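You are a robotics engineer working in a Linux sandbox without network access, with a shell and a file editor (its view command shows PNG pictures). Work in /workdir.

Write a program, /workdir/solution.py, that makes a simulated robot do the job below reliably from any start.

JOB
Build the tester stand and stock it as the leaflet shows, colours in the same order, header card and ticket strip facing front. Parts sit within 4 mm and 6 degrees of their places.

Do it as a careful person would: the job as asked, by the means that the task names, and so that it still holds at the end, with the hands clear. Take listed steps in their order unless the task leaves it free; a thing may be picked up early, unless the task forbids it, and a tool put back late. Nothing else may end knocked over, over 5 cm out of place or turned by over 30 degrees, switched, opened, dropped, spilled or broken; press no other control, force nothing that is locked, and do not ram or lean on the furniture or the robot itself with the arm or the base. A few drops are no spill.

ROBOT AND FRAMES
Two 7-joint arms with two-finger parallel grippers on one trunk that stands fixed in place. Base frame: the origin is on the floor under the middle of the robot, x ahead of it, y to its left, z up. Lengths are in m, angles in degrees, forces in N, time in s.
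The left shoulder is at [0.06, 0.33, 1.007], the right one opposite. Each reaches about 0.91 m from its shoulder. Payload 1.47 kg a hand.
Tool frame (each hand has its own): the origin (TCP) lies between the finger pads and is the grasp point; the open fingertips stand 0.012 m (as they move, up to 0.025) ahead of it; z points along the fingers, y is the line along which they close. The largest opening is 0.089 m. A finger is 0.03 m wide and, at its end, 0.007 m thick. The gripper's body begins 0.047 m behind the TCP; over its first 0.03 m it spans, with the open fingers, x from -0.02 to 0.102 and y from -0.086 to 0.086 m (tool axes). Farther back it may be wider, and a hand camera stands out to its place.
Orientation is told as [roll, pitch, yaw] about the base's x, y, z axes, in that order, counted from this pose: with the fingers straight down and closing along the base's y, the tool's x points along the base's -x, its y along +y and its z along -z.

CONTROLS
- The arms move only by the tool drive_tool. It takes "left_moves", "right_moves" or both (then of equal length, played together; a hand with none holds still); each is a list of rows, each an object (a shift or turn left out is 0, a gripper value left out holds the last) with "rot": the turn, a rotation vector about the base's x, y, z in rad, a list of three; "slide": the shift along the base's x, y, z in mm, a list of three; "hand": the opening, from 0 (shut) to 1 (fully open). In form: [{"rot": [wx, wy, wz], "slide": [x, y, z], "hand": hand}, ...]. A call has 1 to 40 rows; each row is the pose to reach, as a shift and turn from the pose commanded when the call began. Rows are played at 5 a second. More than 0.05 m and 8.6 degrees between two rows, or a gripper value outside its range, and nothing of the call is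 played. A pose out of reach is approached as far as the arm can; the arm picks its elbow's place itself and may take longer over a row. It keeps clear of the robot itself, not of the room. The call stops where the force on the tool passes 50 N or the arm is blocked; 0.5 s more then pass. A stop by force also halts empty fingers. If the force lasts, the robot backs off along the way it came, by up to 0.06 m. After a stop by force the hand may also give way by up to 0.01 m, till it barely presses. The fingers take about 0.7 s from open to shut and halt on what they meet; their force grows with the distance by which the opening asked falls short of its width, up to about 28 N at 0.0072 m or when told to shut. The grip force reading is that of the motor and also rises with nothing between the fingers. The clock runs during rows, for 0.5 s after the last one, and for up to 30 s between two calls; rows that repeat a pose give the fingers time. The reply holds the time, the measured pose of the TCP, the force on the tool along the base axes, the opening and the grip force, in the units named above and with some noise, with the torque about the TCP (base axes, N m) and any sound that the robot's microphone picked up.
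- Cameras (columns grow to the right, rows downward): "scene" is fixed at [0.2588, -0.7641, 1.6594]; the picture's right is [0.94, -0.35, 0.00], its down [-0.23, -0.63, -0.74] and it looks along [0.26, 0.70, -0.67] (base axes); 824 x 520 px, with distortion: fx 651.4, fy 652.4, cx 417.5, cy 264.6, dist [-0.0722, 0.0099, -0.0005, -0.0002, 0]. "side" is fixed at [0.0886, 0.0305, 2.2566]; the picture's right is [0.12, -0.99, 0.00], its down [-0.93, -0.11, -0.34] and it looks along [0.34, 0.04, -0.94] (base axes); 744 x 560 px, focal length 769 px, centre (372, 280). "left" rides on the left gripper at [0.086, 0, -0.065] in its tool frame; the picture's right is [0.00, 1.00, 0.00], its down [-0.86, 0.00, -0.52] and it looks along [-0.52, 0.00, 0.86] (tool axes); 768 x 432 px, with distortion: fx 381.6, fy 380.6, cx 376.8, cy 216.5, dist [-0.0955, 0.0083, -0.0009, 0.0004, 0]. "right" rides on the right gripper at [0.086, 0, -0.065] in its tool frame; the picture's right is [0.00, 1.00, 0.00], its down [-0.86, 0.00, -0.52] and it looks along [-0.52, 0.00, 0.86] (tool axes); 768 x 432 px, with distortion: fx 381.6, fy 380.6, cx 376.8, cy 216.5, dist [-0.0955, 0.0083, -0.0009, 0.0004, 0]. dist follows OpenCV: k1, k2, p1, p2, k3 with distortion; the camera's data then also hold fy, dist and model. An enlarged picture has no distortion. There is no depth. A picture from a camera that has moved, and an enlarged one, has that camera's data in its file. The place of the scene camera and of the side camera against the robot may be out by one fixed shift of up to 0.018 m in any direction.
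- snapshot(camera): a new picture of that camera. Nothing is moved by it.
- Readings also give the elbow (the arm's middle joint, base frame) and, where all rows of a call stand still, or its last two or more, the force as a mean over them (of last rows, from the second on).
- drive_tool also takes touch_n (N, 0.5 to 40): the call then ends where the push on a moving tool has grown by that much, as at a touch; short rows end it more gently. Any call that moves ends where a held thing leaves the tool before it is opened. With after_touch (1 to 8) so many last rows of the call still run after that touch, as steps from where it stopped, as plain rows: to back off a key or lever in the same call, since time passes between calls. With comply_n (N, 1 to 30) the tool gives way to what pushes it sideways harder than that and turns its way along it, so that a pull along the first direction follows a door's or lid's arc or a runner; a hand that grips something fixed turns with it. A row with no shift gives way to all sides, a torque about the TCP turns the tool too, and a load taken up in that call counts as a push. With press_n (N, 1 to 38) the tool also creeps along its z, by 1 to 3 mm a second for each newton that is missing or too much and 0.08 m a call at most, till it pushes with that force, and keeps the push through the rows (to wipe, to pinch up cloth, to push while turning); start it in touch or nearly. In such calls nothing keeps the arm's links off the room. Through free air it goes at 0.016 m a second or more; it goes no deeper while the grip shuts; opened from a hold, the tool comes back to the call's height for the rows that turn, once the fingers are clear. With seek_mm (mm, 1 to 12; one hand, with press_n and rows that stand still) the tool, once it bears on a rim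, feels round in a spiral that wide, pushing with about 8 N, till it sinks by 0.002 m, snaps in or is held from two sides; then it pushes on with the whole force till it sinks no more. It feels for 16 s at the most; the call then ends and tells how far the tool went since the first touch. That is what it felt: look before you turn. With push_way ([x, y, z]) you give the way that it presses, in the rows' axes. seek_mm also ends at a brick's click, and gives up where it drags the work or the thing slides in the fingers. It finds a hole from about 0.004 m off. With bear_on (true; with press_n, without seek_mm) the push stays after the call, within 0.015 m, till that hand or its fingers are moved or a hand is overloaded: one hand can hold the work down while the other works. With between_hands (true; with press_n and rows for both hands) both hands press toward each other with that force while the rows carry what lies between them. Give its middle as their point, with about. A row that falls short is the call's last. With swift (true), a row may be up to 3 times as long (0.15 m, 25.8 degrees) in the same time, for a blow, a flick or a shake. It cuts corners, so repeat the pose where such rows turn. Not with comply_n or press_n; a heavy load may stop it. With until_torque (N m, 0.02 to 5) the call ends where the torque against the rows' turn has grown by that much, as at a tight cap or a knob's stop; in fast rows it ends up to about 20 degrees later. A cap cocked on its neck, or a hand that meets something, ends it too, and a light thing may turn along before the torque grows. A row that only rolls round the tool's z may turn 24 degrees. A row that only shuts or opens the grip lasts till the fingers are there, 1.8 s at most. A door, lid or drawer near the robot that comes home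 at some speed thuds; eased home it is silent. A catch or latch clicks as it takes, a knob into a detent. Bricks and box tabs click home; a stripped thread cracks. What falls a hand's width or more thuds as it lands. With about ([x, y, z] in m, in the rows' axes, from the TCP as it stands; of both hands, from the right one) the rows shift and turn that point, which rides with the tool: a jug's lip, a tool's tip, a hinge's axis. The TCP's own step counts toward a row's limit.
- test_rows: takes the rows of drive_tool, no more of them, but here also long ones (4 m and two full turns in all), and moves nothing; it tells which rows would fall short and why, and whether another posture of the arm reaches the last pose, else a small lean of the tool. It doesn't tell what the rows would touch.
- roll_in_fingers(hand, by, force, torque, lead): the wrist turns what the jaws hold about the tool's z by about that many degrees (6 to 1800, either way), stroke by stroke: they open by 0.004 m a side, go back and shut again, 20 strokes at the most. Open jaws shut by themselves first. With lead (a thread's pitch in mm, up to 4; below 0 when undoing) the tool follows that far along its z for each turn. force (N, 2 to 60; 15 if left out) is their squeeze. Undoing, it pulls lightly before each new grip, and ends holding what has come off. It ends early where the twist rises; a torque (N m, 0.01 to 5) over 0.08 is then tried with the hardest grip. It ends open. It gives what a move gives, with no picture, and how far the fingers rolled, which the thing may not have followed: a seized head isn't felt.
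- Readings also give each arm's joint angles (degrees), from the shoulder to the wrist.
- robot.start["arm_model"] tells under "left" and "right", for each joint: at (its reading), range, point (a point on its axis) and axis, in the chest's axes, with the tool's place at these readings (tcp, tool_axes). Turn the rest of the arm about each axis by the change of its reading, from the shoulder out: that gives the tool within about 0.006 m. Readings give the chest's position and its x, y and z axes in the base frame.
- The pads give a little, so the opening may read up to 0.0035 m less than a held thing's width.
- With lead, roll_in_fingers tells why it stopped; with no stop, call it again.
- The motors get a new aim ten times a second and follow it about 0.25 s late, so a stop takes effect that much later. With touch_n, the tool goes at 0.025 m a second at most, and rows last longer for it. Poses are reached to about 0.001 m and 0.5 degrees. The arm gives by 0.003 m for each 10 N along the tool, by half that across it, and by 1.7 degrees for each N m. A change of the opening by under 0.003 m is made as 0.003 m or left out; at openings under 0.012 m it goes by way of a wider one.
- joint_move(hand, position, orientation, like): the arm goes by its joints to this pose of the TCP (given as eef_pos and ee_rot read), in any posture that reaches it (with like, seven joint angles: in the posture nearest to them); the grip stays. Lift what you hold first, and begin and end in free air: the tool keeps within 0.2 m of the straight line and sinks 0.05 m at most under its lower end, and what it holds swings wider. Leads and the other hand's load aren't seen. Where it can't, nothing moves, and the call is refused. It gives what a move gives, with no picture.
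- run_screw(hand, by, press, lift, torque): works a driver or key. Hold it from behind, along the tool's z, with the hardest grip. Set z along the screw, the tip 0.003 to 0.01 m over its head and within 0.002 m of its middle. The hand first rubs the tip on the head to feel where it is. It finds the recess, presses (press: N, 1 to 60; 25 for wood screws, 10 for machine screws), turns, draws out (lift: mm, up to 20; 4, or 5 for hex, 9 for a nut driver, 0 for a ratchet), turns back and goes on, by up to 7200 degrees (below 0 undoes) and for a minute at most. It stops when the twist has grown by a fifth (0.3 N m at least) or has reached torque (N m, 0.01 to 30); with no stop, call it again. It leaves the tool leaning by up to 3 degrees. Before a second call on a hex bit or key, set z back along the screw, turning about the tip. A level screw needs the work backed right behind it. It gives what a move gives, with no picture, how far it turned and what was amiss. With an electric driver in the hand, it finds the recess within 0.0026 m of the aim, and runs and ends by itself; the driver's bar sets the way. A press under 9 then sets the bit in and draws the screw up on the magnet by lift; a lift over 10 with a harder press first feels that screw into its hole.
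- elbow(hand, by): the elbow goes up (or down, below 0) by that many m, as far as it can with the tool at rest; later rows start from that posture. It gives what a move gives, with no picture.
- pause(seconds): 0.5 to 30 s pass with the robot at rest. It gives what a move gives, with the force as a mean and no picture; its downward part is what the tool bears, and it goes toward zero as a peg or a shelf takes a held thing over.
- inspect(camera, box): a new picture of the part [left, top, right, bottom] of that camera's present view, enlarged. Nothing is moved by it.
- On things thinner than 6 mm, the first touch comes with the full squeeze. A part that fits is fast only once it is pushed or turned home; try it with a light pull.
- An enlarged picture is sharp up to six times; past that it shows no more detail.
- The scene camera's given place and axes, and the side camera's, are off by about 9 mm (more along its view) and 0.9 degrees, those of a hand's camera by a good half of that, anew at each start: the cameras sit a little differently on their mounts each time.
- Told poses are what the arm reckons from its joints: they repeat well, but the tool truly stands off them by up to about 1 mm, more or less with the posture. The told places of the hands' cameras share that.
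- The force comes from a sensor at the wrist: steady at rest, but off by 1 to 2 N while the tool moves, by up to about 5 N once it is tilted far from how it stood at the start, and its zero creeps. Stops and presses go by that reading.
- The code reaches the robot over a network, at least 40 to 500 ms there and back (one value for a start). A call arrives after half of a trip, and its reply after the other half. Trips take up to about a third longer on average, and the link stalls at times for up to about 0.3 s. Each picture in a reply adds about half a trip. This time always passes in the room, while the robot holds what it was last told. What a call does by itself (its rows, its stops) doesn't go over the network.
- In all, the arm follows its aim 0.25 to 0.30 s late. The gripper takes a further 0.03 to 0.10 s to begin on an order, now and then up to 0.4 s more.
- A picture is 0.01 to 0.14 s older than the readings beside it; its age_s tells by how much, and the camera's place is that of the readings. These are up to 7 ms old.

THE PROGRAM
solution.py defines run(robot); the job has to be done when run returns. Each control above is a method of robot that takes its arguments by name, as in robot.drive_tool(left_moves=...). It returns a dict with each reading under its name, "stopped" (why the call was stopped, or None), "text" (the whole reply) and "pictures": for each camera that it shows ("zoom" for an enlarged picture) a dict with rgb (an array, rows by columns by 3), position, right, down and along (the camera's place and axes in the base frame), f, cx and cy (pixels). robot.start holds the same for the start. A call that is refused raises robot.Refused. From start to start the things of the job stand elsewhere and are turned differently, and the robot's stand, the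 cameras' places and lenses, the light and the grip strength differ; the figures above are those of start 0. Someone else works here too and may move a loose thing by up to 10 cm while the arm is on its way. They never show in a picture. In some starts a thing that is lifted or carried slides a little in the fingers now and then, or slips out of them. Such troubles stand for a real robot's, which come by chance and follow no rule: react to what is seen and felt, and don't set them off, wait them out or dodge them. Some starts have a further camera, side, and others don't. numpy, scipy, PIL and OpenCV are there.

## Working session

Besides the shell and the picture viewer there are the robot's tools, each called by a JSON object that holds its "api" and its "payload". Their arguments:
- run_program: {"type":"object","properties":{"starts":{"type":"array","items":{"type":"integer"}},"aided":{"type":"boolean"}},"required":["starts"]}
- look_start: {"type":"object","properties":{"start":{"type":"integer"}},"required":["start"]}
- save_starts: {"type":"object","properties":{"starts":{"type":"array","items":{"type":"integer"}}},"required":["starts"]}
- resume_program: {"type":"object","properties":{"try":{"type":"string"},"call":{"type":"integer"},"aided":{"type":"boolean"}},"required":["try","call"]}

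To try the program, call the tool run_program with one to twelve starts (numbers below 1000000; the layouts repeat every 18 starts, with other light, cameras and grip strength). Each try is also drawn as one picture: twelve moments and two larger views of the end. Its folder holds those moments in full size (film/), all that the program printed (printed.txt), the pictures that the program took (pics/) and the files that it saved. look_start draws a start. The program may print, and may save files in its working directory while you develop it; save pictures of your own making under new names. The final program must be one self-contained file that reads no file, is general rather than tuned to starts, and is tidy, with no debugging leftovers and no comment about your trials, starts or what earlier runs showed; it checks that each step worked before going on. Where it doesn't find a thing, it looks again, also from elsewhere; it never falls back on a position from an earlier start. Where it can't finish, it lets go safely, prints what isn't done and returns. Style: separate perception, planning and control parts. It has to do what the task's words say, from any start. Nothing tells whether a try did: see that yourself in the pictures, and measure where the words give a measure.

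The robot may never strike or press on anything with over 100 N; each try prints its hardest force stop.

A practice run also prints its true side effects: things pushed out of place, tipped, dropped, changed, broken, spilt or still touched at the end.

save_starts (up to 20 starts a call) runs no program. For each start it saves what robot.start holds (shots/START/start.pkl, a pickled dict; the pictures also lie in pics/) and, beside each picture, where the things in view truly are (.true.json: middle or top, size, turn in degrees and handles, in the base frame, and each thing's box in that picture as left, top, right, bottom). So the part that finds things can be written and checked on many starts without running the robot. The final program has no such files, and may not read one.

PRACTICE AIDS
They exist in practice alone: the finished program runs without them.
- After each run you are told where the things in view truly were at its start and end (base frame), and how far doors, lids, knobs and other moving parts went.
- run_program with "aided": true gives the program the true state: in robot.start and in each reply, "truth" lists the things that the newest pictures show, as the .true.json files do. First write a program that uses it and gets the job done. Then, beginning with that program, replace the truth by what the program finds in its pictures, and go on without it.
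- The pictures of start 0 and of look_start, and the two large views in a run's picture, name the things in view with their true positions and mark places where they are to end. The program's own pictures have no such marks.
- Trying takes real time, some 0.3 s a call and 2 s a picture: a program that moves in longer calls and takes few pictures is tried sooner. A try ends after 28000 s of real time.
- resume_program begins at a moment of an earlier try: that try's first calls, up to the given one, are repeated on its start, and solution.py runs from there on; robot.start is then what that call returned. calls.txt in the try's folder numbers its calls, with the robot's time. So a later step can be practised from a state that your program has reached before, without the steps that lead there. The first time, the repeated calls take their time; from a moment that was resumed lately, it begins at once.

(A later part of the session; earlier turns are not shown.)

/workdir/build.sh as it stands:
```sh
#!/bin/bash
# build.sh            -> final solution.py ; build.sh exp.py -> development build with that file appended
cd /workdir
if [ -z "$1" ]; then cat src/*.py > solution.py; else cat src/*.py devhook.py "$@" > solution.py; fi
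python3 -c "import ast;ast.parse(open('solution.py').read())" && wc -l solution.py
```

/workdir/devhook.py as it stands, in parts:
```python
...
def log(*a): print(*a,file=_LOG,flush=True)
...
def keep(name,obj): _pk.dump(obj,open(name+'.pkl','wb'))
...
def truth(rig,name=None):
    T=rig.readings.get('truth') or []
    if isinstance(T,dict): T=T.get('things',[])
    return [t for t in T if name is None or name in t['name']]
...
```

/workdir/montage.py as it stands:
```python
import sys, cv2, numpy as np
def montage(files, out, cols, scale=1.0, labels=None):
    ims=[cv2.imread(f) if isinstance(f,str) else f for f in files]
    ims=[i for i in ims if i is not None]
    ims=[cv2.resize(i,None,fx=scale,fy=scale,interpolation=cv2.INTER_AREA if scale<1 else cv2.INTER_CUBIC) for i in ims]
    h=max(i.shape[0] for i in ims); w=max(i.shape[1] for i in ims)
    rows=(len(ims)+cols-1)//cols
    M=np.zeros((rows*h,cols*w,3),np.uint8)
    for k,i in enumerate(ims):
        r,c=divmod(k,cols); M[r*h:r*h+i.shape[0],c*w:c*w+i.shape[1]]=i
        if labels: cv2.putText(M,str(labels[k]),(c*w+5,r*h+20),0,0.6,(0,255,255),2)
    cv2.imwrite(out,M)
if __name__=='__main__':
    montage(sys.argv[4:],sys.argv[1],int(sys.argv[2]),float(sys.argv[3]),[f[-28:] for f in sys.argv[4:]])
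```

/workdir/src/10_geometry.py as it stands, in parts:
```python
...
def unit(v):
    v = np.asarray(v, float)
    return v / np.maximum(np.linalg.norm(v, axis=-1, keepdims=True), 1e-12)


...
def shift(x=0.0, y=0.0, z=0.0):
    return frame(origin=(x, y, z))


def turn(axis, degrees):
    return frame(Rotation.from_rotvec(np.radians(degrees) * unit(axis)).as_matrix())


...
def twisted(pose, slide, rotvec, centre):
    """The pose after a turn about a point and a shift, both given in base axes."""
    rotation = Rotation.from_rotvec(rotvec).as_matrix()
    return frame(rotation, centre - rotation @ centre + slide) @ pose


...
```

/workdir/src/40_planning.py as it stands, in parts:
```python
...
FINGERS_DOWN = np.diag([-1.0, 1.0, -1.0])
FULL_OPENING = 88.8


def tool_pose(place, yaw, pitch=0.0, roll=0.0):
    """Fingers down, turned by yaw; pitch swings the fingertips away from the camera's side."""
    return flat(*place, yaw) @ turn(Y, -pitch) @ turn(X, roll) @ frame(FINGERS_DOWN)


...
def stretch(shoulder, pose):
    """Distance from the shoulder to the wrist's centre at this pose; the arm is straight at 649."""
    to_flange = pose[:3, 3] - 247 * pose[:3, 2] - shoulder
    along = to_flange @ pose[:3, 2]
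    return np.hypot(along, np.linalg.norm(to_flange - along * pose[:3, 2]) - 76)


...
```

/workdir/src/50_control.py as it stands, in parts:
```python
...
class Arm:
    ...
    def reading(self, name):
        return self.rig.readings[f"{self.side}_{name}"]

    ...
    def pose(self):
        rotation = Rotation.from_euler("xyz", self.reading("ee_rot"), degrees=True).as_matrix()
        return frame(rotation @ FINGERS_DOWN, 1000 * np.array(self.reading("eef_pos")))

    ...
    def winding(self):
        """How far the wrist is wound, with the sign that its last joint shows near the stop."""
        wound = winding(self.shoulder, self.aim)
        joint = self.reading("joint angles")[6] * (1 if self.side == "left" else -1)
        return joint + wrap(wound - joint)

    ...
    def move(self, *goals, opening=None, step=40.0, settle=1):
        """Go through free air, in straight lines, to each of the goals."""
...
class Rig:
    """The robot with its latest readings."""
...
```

```bash
cd /workdir && cat runs/011*/log.txt | cut -c1-220; ls runs/011*/pics/*.png
```

```text
dict_keys(['stopped', 'text', 't', 'left_eef_pos', 'left_ee_rot', 'left_wrist_force', 'left_torque', 'left_width', 'left_gripper_force', 'left_joint angles', 'left_elbow', 'right_eef_pos', 'right_ee_rot', 'right_wrist_fo
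 t 13.2 right pos [639.9  -1.  899.6] rot [0.2, 0.1, 145.9] err [ 0.2   0.49 -0.4 ] w 42.0 gf 0.0 F [-0.2 -0.3 -0.1] T [0.03, -0.04, 0.0] stop None
 t 14.9 right pos [639.6  -0.7 791.2] rot [0.2, 0.1, 146.1] err [-0.1   0.79  0.2 ] w 42.0 gf 0.0 F [ 0.  -0.2  0.1] T [0.03, 0.01, 0.0] stop None
down t 19.4 right pos [639.7  -1.2 775.7] rot [0.3, 0.1, 146.1] err [0. 0. 0.] w 42.4 gf 0.1 F [ 0.  -0.6  0.9] T [0.03, 0.03, 0.01] stop stopped in row 19 (right hand): the force on the tool changed by as much as was as
touch z 10.699999999999932
 t 20.5 right pos [639.5  -1.1 776.6] rot [0.2, 0.1, 146.1] err [-0.2   0.39 -0.6 ] w 42.0 gf 0.2 F [-0.1 -0.5  0. ] T [0.07, -0.02, 0.01] stop None
open t 21.8 right pos [639.8  -1.6 777. ] rot [-0.1, -0.1, 146.1] err [ 0.1  -0.11 -0.2 ] w 30.4 gf 20.7 F [ 0.8 -0.5  0.4] T [0.17, -0.17, 0.1] stop None
drag t 25.1 right pos [481.4   5.6 777.2] rot [-0.2, 0.0, 146.3] err [0.7  0.09 0.  ] w 30.4 gf 20.9 F [ 3.2 -1.5  0.4] T [0.09, 0.19, 0.38] stop None
drag t 27.4 right pos [504.7 -39.3 777.2] rot [-0.1, 0.0, 90.7] err [-0.2  0.7  0. ] w 30.4 gf 20.2 F [0.  1.1 0.1] T [0.01, -0.01, 0.46] stop None
 t 28.5 right pos [505.  -39.8 777.1] rot [-0.2, 0.0, 90.2] err [ 0.1  0.2 -0.1] w 42.0 gf 0.0 F [-0.1 -0.2 -0.1] T [0.02, 0.0, -0.01] stop None
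down t 34.9 right pos [425.1 -39.8 783.1] rot [-0.1, 0.0, 90.2] err [0. 0. 0.] w 22.0 gf 0.0 F [-0.1 -0.4  0.3] T [0.04, -0.01, 0.0] stop stopped in row 10 (right hand): the force on the tool changed by as much as was as
top z 18.100000000000023
down t 43.7 right pos [ 400.  -299.7  765.3] rot [0.1, -0.1, 89.7] err [0. 0. 0.] w 22.0 gf 0.0 F [-0.4  0.1  0.3] T [-0.01, -0.03, 0.0] stop stopped in row 11 (right hand): the force on the tool changed by as much as wa
table z 0.2999999999999545
 t 49.0 left pos [567.8 356.1 899.9] rot [0.2, 0.0, 88.6] err [-0.1  -0.58 -0.1 ] w 23.6 gf 0.0 F [ 0.4 -0.5  0.2] T [0.06, 0.05, 0.0] stop None
down t 53.7 left pos [568.4 357.1 772.2] rot [0.1, 0.0, 88.6] err [0.5  0.42 0.2 ] w 23.6 gf 0.1 F [ 0.1 -0.2  0.4] T [0.01, 0.01, 0.01] stop None
pinch t 55.0 left pos [568.  357.1 772.2] rot [0.2, 0.0, 88.5] err [0.1  0.42 0.2 ] w 2.8 gf 18.4 F [-1.4  0.   0.3] T [0.07, 0.05, -0.05] stop None
down t 60.1 left pos [507.8 356.6 772.3] rot [0.0, 0.2, 89.0] err [-0.1  -0.08  0.3 ] w 3.2 gf 18.8 F [ 2.3 -0.8  0.2] T [0.17, -0.02, 0.24] stop None
runs/011_start10/pics/000_left.png
runs/011_start10/pics/000_right.png
runs/011_start10/pics/000_scene.png
runs/011_start10/pics/000_side.png
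runs/011_start10/pics/007_right.png
runs/011_start10/pics/013_right.png
runs/011_start10/pics/020_right.png
runs/011_start10/pics/032_left.png
runs/011_start10/pics/034_left.png
runs/011_start10/pics/038_left.png
runs/011_start10/pics/043_left.png
```

```bash
cd /workdir && python3 montage.py view/m1.png 2 1 runs/011*/pics/0{32,34,38,43}_left.png
```

```text
(no output)
```

View /workdir/view/m1.png

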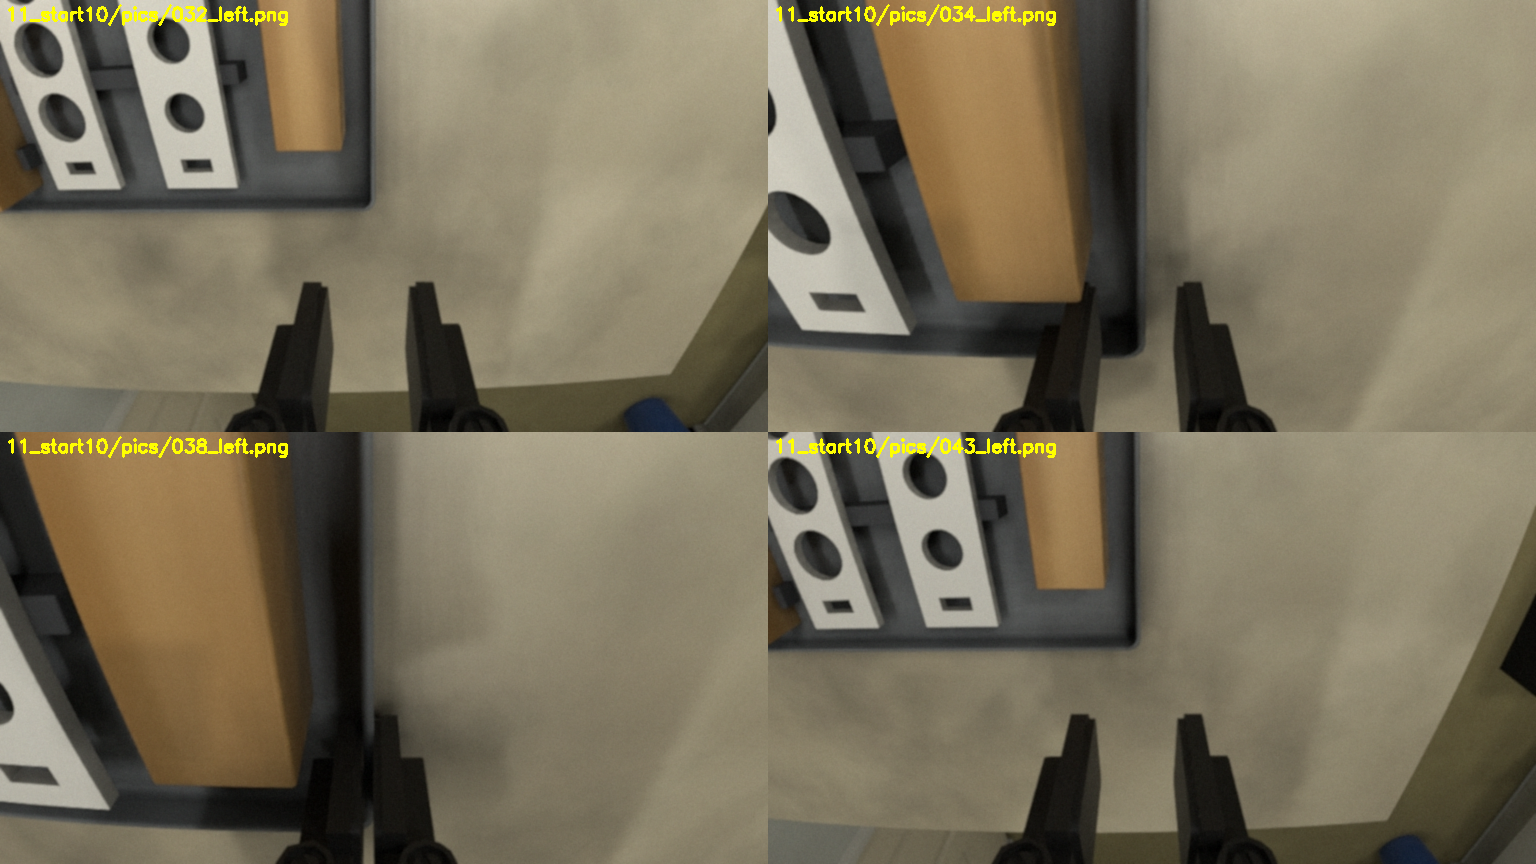

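```bash
cd /workdir && cat > exp.py <<'E'
def run(robot):
    rig=Rig(robot); L,R=rig.arms
    t0=_tm.time()
    keep('truth',truth(rig))
    log('start',L.pose[:3,3],R.pose[:3,3])
    def look(arm,p,*a):
        try: arm.move(tool_pose(p,*a),settle=1,opening=89)
        except Trouble as e: log('!!',e,stretch(arm.shoulder,tool_pose(p,*a)))
        v=arm.look(); log('look',_count[0],arm.side,p,a,arm.reading('joint angles'),'wind %.0f'%winding(arm.shoulder,arm.pose),'%.1f'%(_tm.time()-t0)); return v
    arms=sorted(rig.arms,key=lambda a:abs(a.pose[1,3]))
    for a in arms:
        s=np.sign(a.shoulder[1]); a.move(tool_pose((400,s*450,1030),s*90))
    for a in rig.arms:
        s=np.sign(a.shoulder[1])
        look(a,(520,s*130,1000),0,0)
        look(a,(600,s*330,1020),s*90,-12)
        look(a,(520,s*330,1080),180,-40)
        look(a,(600,s*150,1020),-s*90,-5)
        a.move(tool_pose((400,s*450,1030),180))
E
./build.sh exp.py
```

```text
605 solution.py
```

{"api": "run_program", "payload": {"starts": [0,2], "aided": true}}

```text
start 0: the program ran to its end; ended at 49 s after 21 calls; force stops 0; side effects: none; picture: runs/012_start0/film.png
truly, at the start (base frame, m): stand plinth middle [0.645, 0.16, 0.749], turned 31.0 degrees; stand side middle [0.744, 0.507, 0.8], turned -91.0 degrees; stand side middle [0.742, 0.375, 0.8], turned -91.0 degrees; riser block middle [0.551, 0.443, 0.76], turned -91.0 degrees; small-hole shelf middle [0.617, 0.442, 0.763], turned -91.0 degrees; large-hole shelf middle [0.689, 0.442, 0.763], turned -91.0 degrees; header card middle [0.781, 0.441, 0.784], turned -91.0 degrees; ticket strip middle [0.576, -0.125, 0.76], turned -90.0 degrees; red tester bottle middle [0.579, -0.289, 0.783], turned -32.0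 degrees; red lip balm middle [0.634, -0.077, 0.78], turned -90.0 degrees; yellow tester bottle middle [0.696, -0.029, 0.789], turned -90.0 degrees; yellow lip balm middle [0.604, -0.242, 0.778], turned 13.0 degrees; green tester bottle middle [0.696, -0.221, 0.789], turned -90.0 degrees; green lip balm middle [0.634, -0.029, 0.78], turned -90.0 degrees; blue tester bottle middle [0.696, -0.077, 0.789], turned -90.0 degrees; blue lip balm middle [0.682, -0.283, 0.774], turned 51.0 degrees
truly, at the end (base frame, m): stand plinth middle [0.645, 0.16, 0.749], turned 31.0 degrees; stand side middle [0.744, 0.507, 0.8], turned -91.0 degrees; stand side middle [0.742, 0.375, 0.8], turned -91.0 degrees; riser block middle [0.551, 0.443, 0.76], turned -91.0 degrees; small-hole shelf middle [0.617, 0.442, 0.763], turned -91.0 degrees; large-hole shelf middle [0.689, 0.442, 0.763], turned -91.0 degrees; header card middle [0.781, 0.441, 0.784], turned -91.0 degrees; ticket strip middle [0.576, -0.125, 0.76], turned -90.0 degrees; red tester bottle middle [0.579, -0.289, 0.783], turned -32.0 degrees; red lip balm middle [0.634, -0.077, 0.78], turned -90.0 degrees; yellow tester bottle middle [0.696, -0.029, 0.789], turned -90.0 degrees; yellow lip balm middle [0.604, -0.242, 0.778], turned 13.0 degrees; green tester bottle middle [0.696, -0.221, 0.789], turned -90.0 degrees; green lip balm middle [0.634, -0.029, 0.78], turned -90.0 degrees; blue tester bottle middle [0.696, -0.077, 0.789], turned -90.0 degrees; blue lip balm middle [0.682, -0.283, 0.774], turned 51.0 degrees

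start 2: the program ran to its end; ended at 52 s after 20 calls; force stops 0; side effects: none; picture: runs/012_start2/film.png
truly, at the start (base frame, m): stand plinth middle [0.623, -0.019, 0.749], turned 9.0 degrees; stand side middle [0.773, 0.312, 0.8], turned -89.0 degrees; stand side middle [0.775, 0.18, 0.8], turned -89.0 degrees; riser block middle [0.582, 0.242, 0.76], turned -89.0 degrees; small-hole shelf middle [0.648, 0.244, 0.763], turned -89.0 degrees; large-hole shelf middle [0.72, 0.245, 0.763], turned -89.0 degrees; header card middle [0.811, 0.247, 0.784], turned -89.0 degrees; ticket strip middle [0.626, -0.325, 0.76], turned -90.0 degrees; red tester bottle middle [0.746, -0.373, 0.789], turned -90.0 degrees; red lip balm middle [0.684, -0.277, 0.78], turned -90.0 degrees; yellow tester bottle middle [0.746, -0.229, 0.789], turned -90.0 degrees; yellow lip balm middle [0.65, -0.484, 0.774], turned -78.0 degrees; green tester bottle middle [0.703, -0.477, 0.783], turned -111.0 degrees; green lip balm middle [0.609, -0.424, 0.778], turned -3.0 degrees; blue tester bottle middle [0.746, -0.277, 0.789], turned -90.0 degrees; blue lip balm middle [0.651, -0.392, 0.778], turned -5.0 degrees
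truly, at the end (base frame, m): stand plinth middle [0.623, -0.019, 0.749], turned 9.0 degrees; stand side middle [0.773, 0.312, 0.8], turned -89.0 degrees; stand side middle [0.775, 0.18, 0.8], turned -89.0 degrees; riser block middle [0.582, 0.242, 0.76], turned -89.0 degrees; small-hole shelf middle [0.648, 0.244, 0.763], turned -89.0 degrees; large-hole shelf middle [0.72, 0.245, 0.763], turned -89.0 degrees; header card middle [0.811, 0.247, 0.784], turned -89.0 degrees; ticket strip middle [0.626, -0.325, 0.76], turned -90.0 degrees; red tester bottle middle [0.746, -0.373, 0.789], turned -90.0 degrees; red lip balm middle [0.684, -0.277, 0.78], turned -90.0 degrees; yellow tester bottle middle [0.746, -0.229, 0.789], turned -90.0 degrees; yellow lip balm middle [0.65, -0.484, 0.774], turned -78.0 degrees; green tester bottle middle [0.703, -0.477, 0.783], turned -111.0 degrees; green lip balm middle [0.609, -0.424, 0.778], turned -3.0 degrees; blue tester bottle middle [0.746, -0.277, 0.789], turned -90.0 degrees; blue lip balm middle [0.651, -0.392, 0.778], turned -5.0 degrees
```

```bash
cd /workdir; cat runs/01[23]*/log.txt | cut -c1-220; python3 montage.py view/m1.png 3 0.66 $(ls runs/012*/pics/*.png | grep -v 000_)
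```

```text
start [ 425.   183.  1024.6] [ 449.  -669.3 1020.6]
look 5 left (520, np.float64(130.0), 1000) (0, 0) [34.5, 4.9, -11.3, 105.9, 0.9, 69.2, -157.3] wind -157 4.5
look 7 left (600, np.float64(330.0), 1020) (np.float64(90.0), -12) [17.1, 14.1, -25.4, 92.3, 18.3, 77.4, -102.3] wind -95 5.9
look 9 left (520, np.float64(330.0), 1080) (180, -40) [8.8, -30.4, -8.5, 143.7, -9.5, 26.6, 6.7] wind -0 7.7
look 11 left (600, np.float64(150.0), 1020) (np.float64(-90.0), -5) [10.1, 20.4, 13.0, 82.1, -9.3, 80.0, 114.2] wind 111 9.5
look 14 right (520, np.float64(-130.0), 1000) (0, 0) [40.9, 5.4, -18.2, 105.3, 1.7, 69.9, -157.7] wind 156 11.9
look 16 right (600, np.float64(-330.0), 1020) (np.float64(-90.0), -12) [25.6, 15.2, -35.6, 92.4, 21.1, 77.9, -104.2] wind 95 13.4
look 18 right (520, np.float64(-330.0), 1080) (180, -40) [12.1, -30.7, -11.5, 143.5, -13.1, 27.2, 9.5] wind 0 15.0
look 20 right (600, np.float64(-150.0), 1020) (np.float64(90.0), -5) [15.0, 20.0, 6.7, 82.3, -7.0, 79.8, 112.5] wind -110 16.8
start [ 388.9   47.9 1054.9] [ 435.3 -284.7 1041. ]
look 4 left (520, np.float64(130.0), 1000) (0, 0) [28.1, 5.0, -4.8, 105.4, 0.7, 69.6, -157.0] wind -157 3.8
look 6 left (600, np.float64(330.0), 1020) (np.float64(90.0), -12) [11.8, 13.5, -19.2, 92.5, 16.6, 76.9, -101.2] wind -96 5.8
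look 8 left (520, np.float64(330.0), 1080) (180, -40) [3.5, -30.2, -3.3, 143.8, -3.5, 26.4, 2.5] wind -0 7.6
look 10 left (600, np.float64(150.0), 1020) (np.float64(-90.0), -5) [4.4, 20.9, 20.3, 82.2, -12.0, 80.3, 115.9] wind 111 9.5
look 13 right (520, np.float64(-130.0), 1000) (0, 0) [63.4, 6.9, -42.1, 105.3, 5.0, 69.9, -160.3] wind 157 12.2
look 15 right (600, np.float64(-330.0), 1020) (np.float64(-90.0), -12) [41.6, 20.6, -56.3, 91.8, 29.0, 80.7, -109.4] wind 96 14.0
look 17 right (520, np.float64(-330.0), 1080) (180, -40) [27.8, -33.2, -25.7, 142.5, -29.2, 30.0, 21.4] wind -0 15.7
look 19 right (600, np.float64(-150.0), 1020) (np.float64(90.0), -5) [29.6, 20.4, -11.7, 82.1, -0.6, 79.7, 108.5] wind -110 17.6
```

View /workdir/view/m1.png

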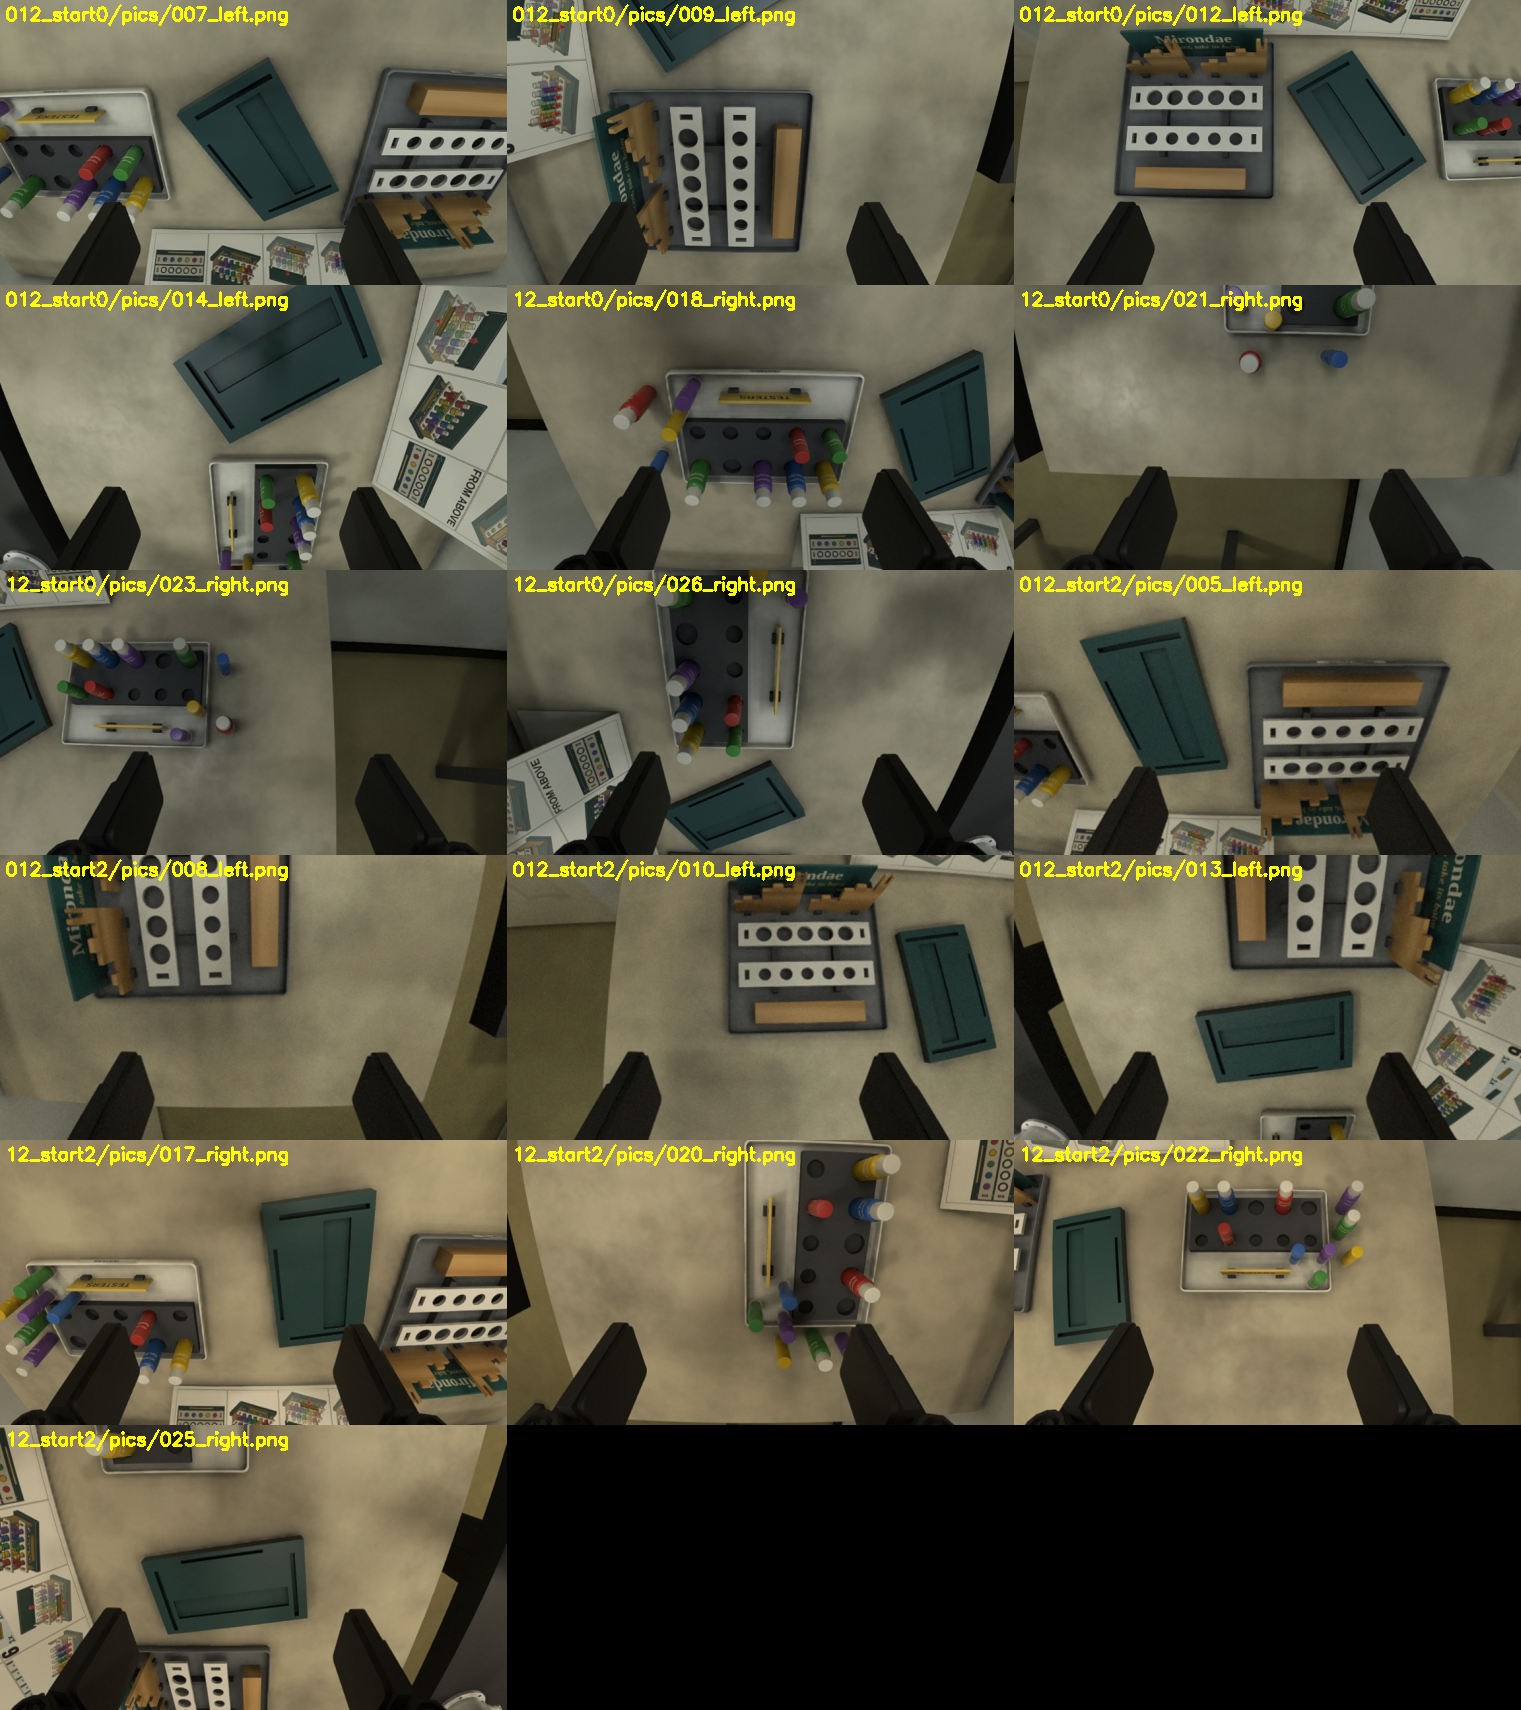

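```bash
cd /workdir && cat >> src/40_planning.py <<'E'
def vantage(shoulder, target, yaw, lean, away):
    """A tool pose whose camera looks at the target from this far, leaning so much from the
    vertical; swung round the target toward the shoulder as far as the arm's reach needs."""
    pose = tool_pose((0, 0, 0), yaw, lean - SIGHT_ANGLE) @ shift(*-CAMERA_PLACE)
    pose = shift(*target) @ pose @ turn(Y, -SIGHT_ANGLE) @ shift(z=-away) @ turn(Y, SIGHT_ANGLE)
    axis = unit(np.cross(Z, shoulder - target))
    for _ in range(30):
        if stretch(shoulder, pose) < EASY_STRETCH:
            break
        pose = twisted(pose, 0, np.radians(1.5) * axis, np.asarray(target, float))
    return pose


E
python3 - <<'E'
s=open('/workdir/src/40_planning.py').read()
s=s.replace("FULL_OPENING = 88.8\n","FULL_OPENING = 88.8\nCAMERA_PLACE = np.array([86.0, 0.0, -65.0])\nSIGHT_ANGLE = 25.0\nEASY_STRETCH = 620.0\n")
open('/workdir/src/40_planning.py','w').write(s)
E
cat > exp.py <<'E'
def run(robot):
    rig=Rig(robot); L,R=rig.arms
    keep('truth',truth(rig))
    import json
    P=[t for t in truth(rig,'plinth')]
    def look(arm,pose):
        try: arm.move(pose,settle=1,opening=89)
        except Trouble as e: log('!!',e,stretch(arm.shoulder,pose))
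        v=arm.look(); log('look',_count[0],arm.side,pose[:3,3],arm.reading('joint angles'),'wind %.0f'%winding(arm.shoulder,arm.pose)); 
        P.extend(truth(rig,'plinth')); return v
    over=lambda s,y: tool_pose((520,s*y,1080),180,-40)
    for a in sorted(rig.arms,key=lambda a:-abs(a.pose[1,3])):
        look(a,over(np.sign(a.shoulder[1]),380))
    for a in rig.arms:
        s=np.sign(a.shoulder[1])
        look(a,over(s,130))
        c=1000*np.array(P[0]['centre'])
        look(a,vantage(a.shoulder,c,-s*90,20,330))
        look(a,vantage(a.shoulder,c,s*90,20,330))
        v=look(a,vantage(a.shoulder,c+(70,0,0),s*10,35,330))
        a.move(over(s,380))
E
./build.sh exp.py
```

```text
623 solution.py
```

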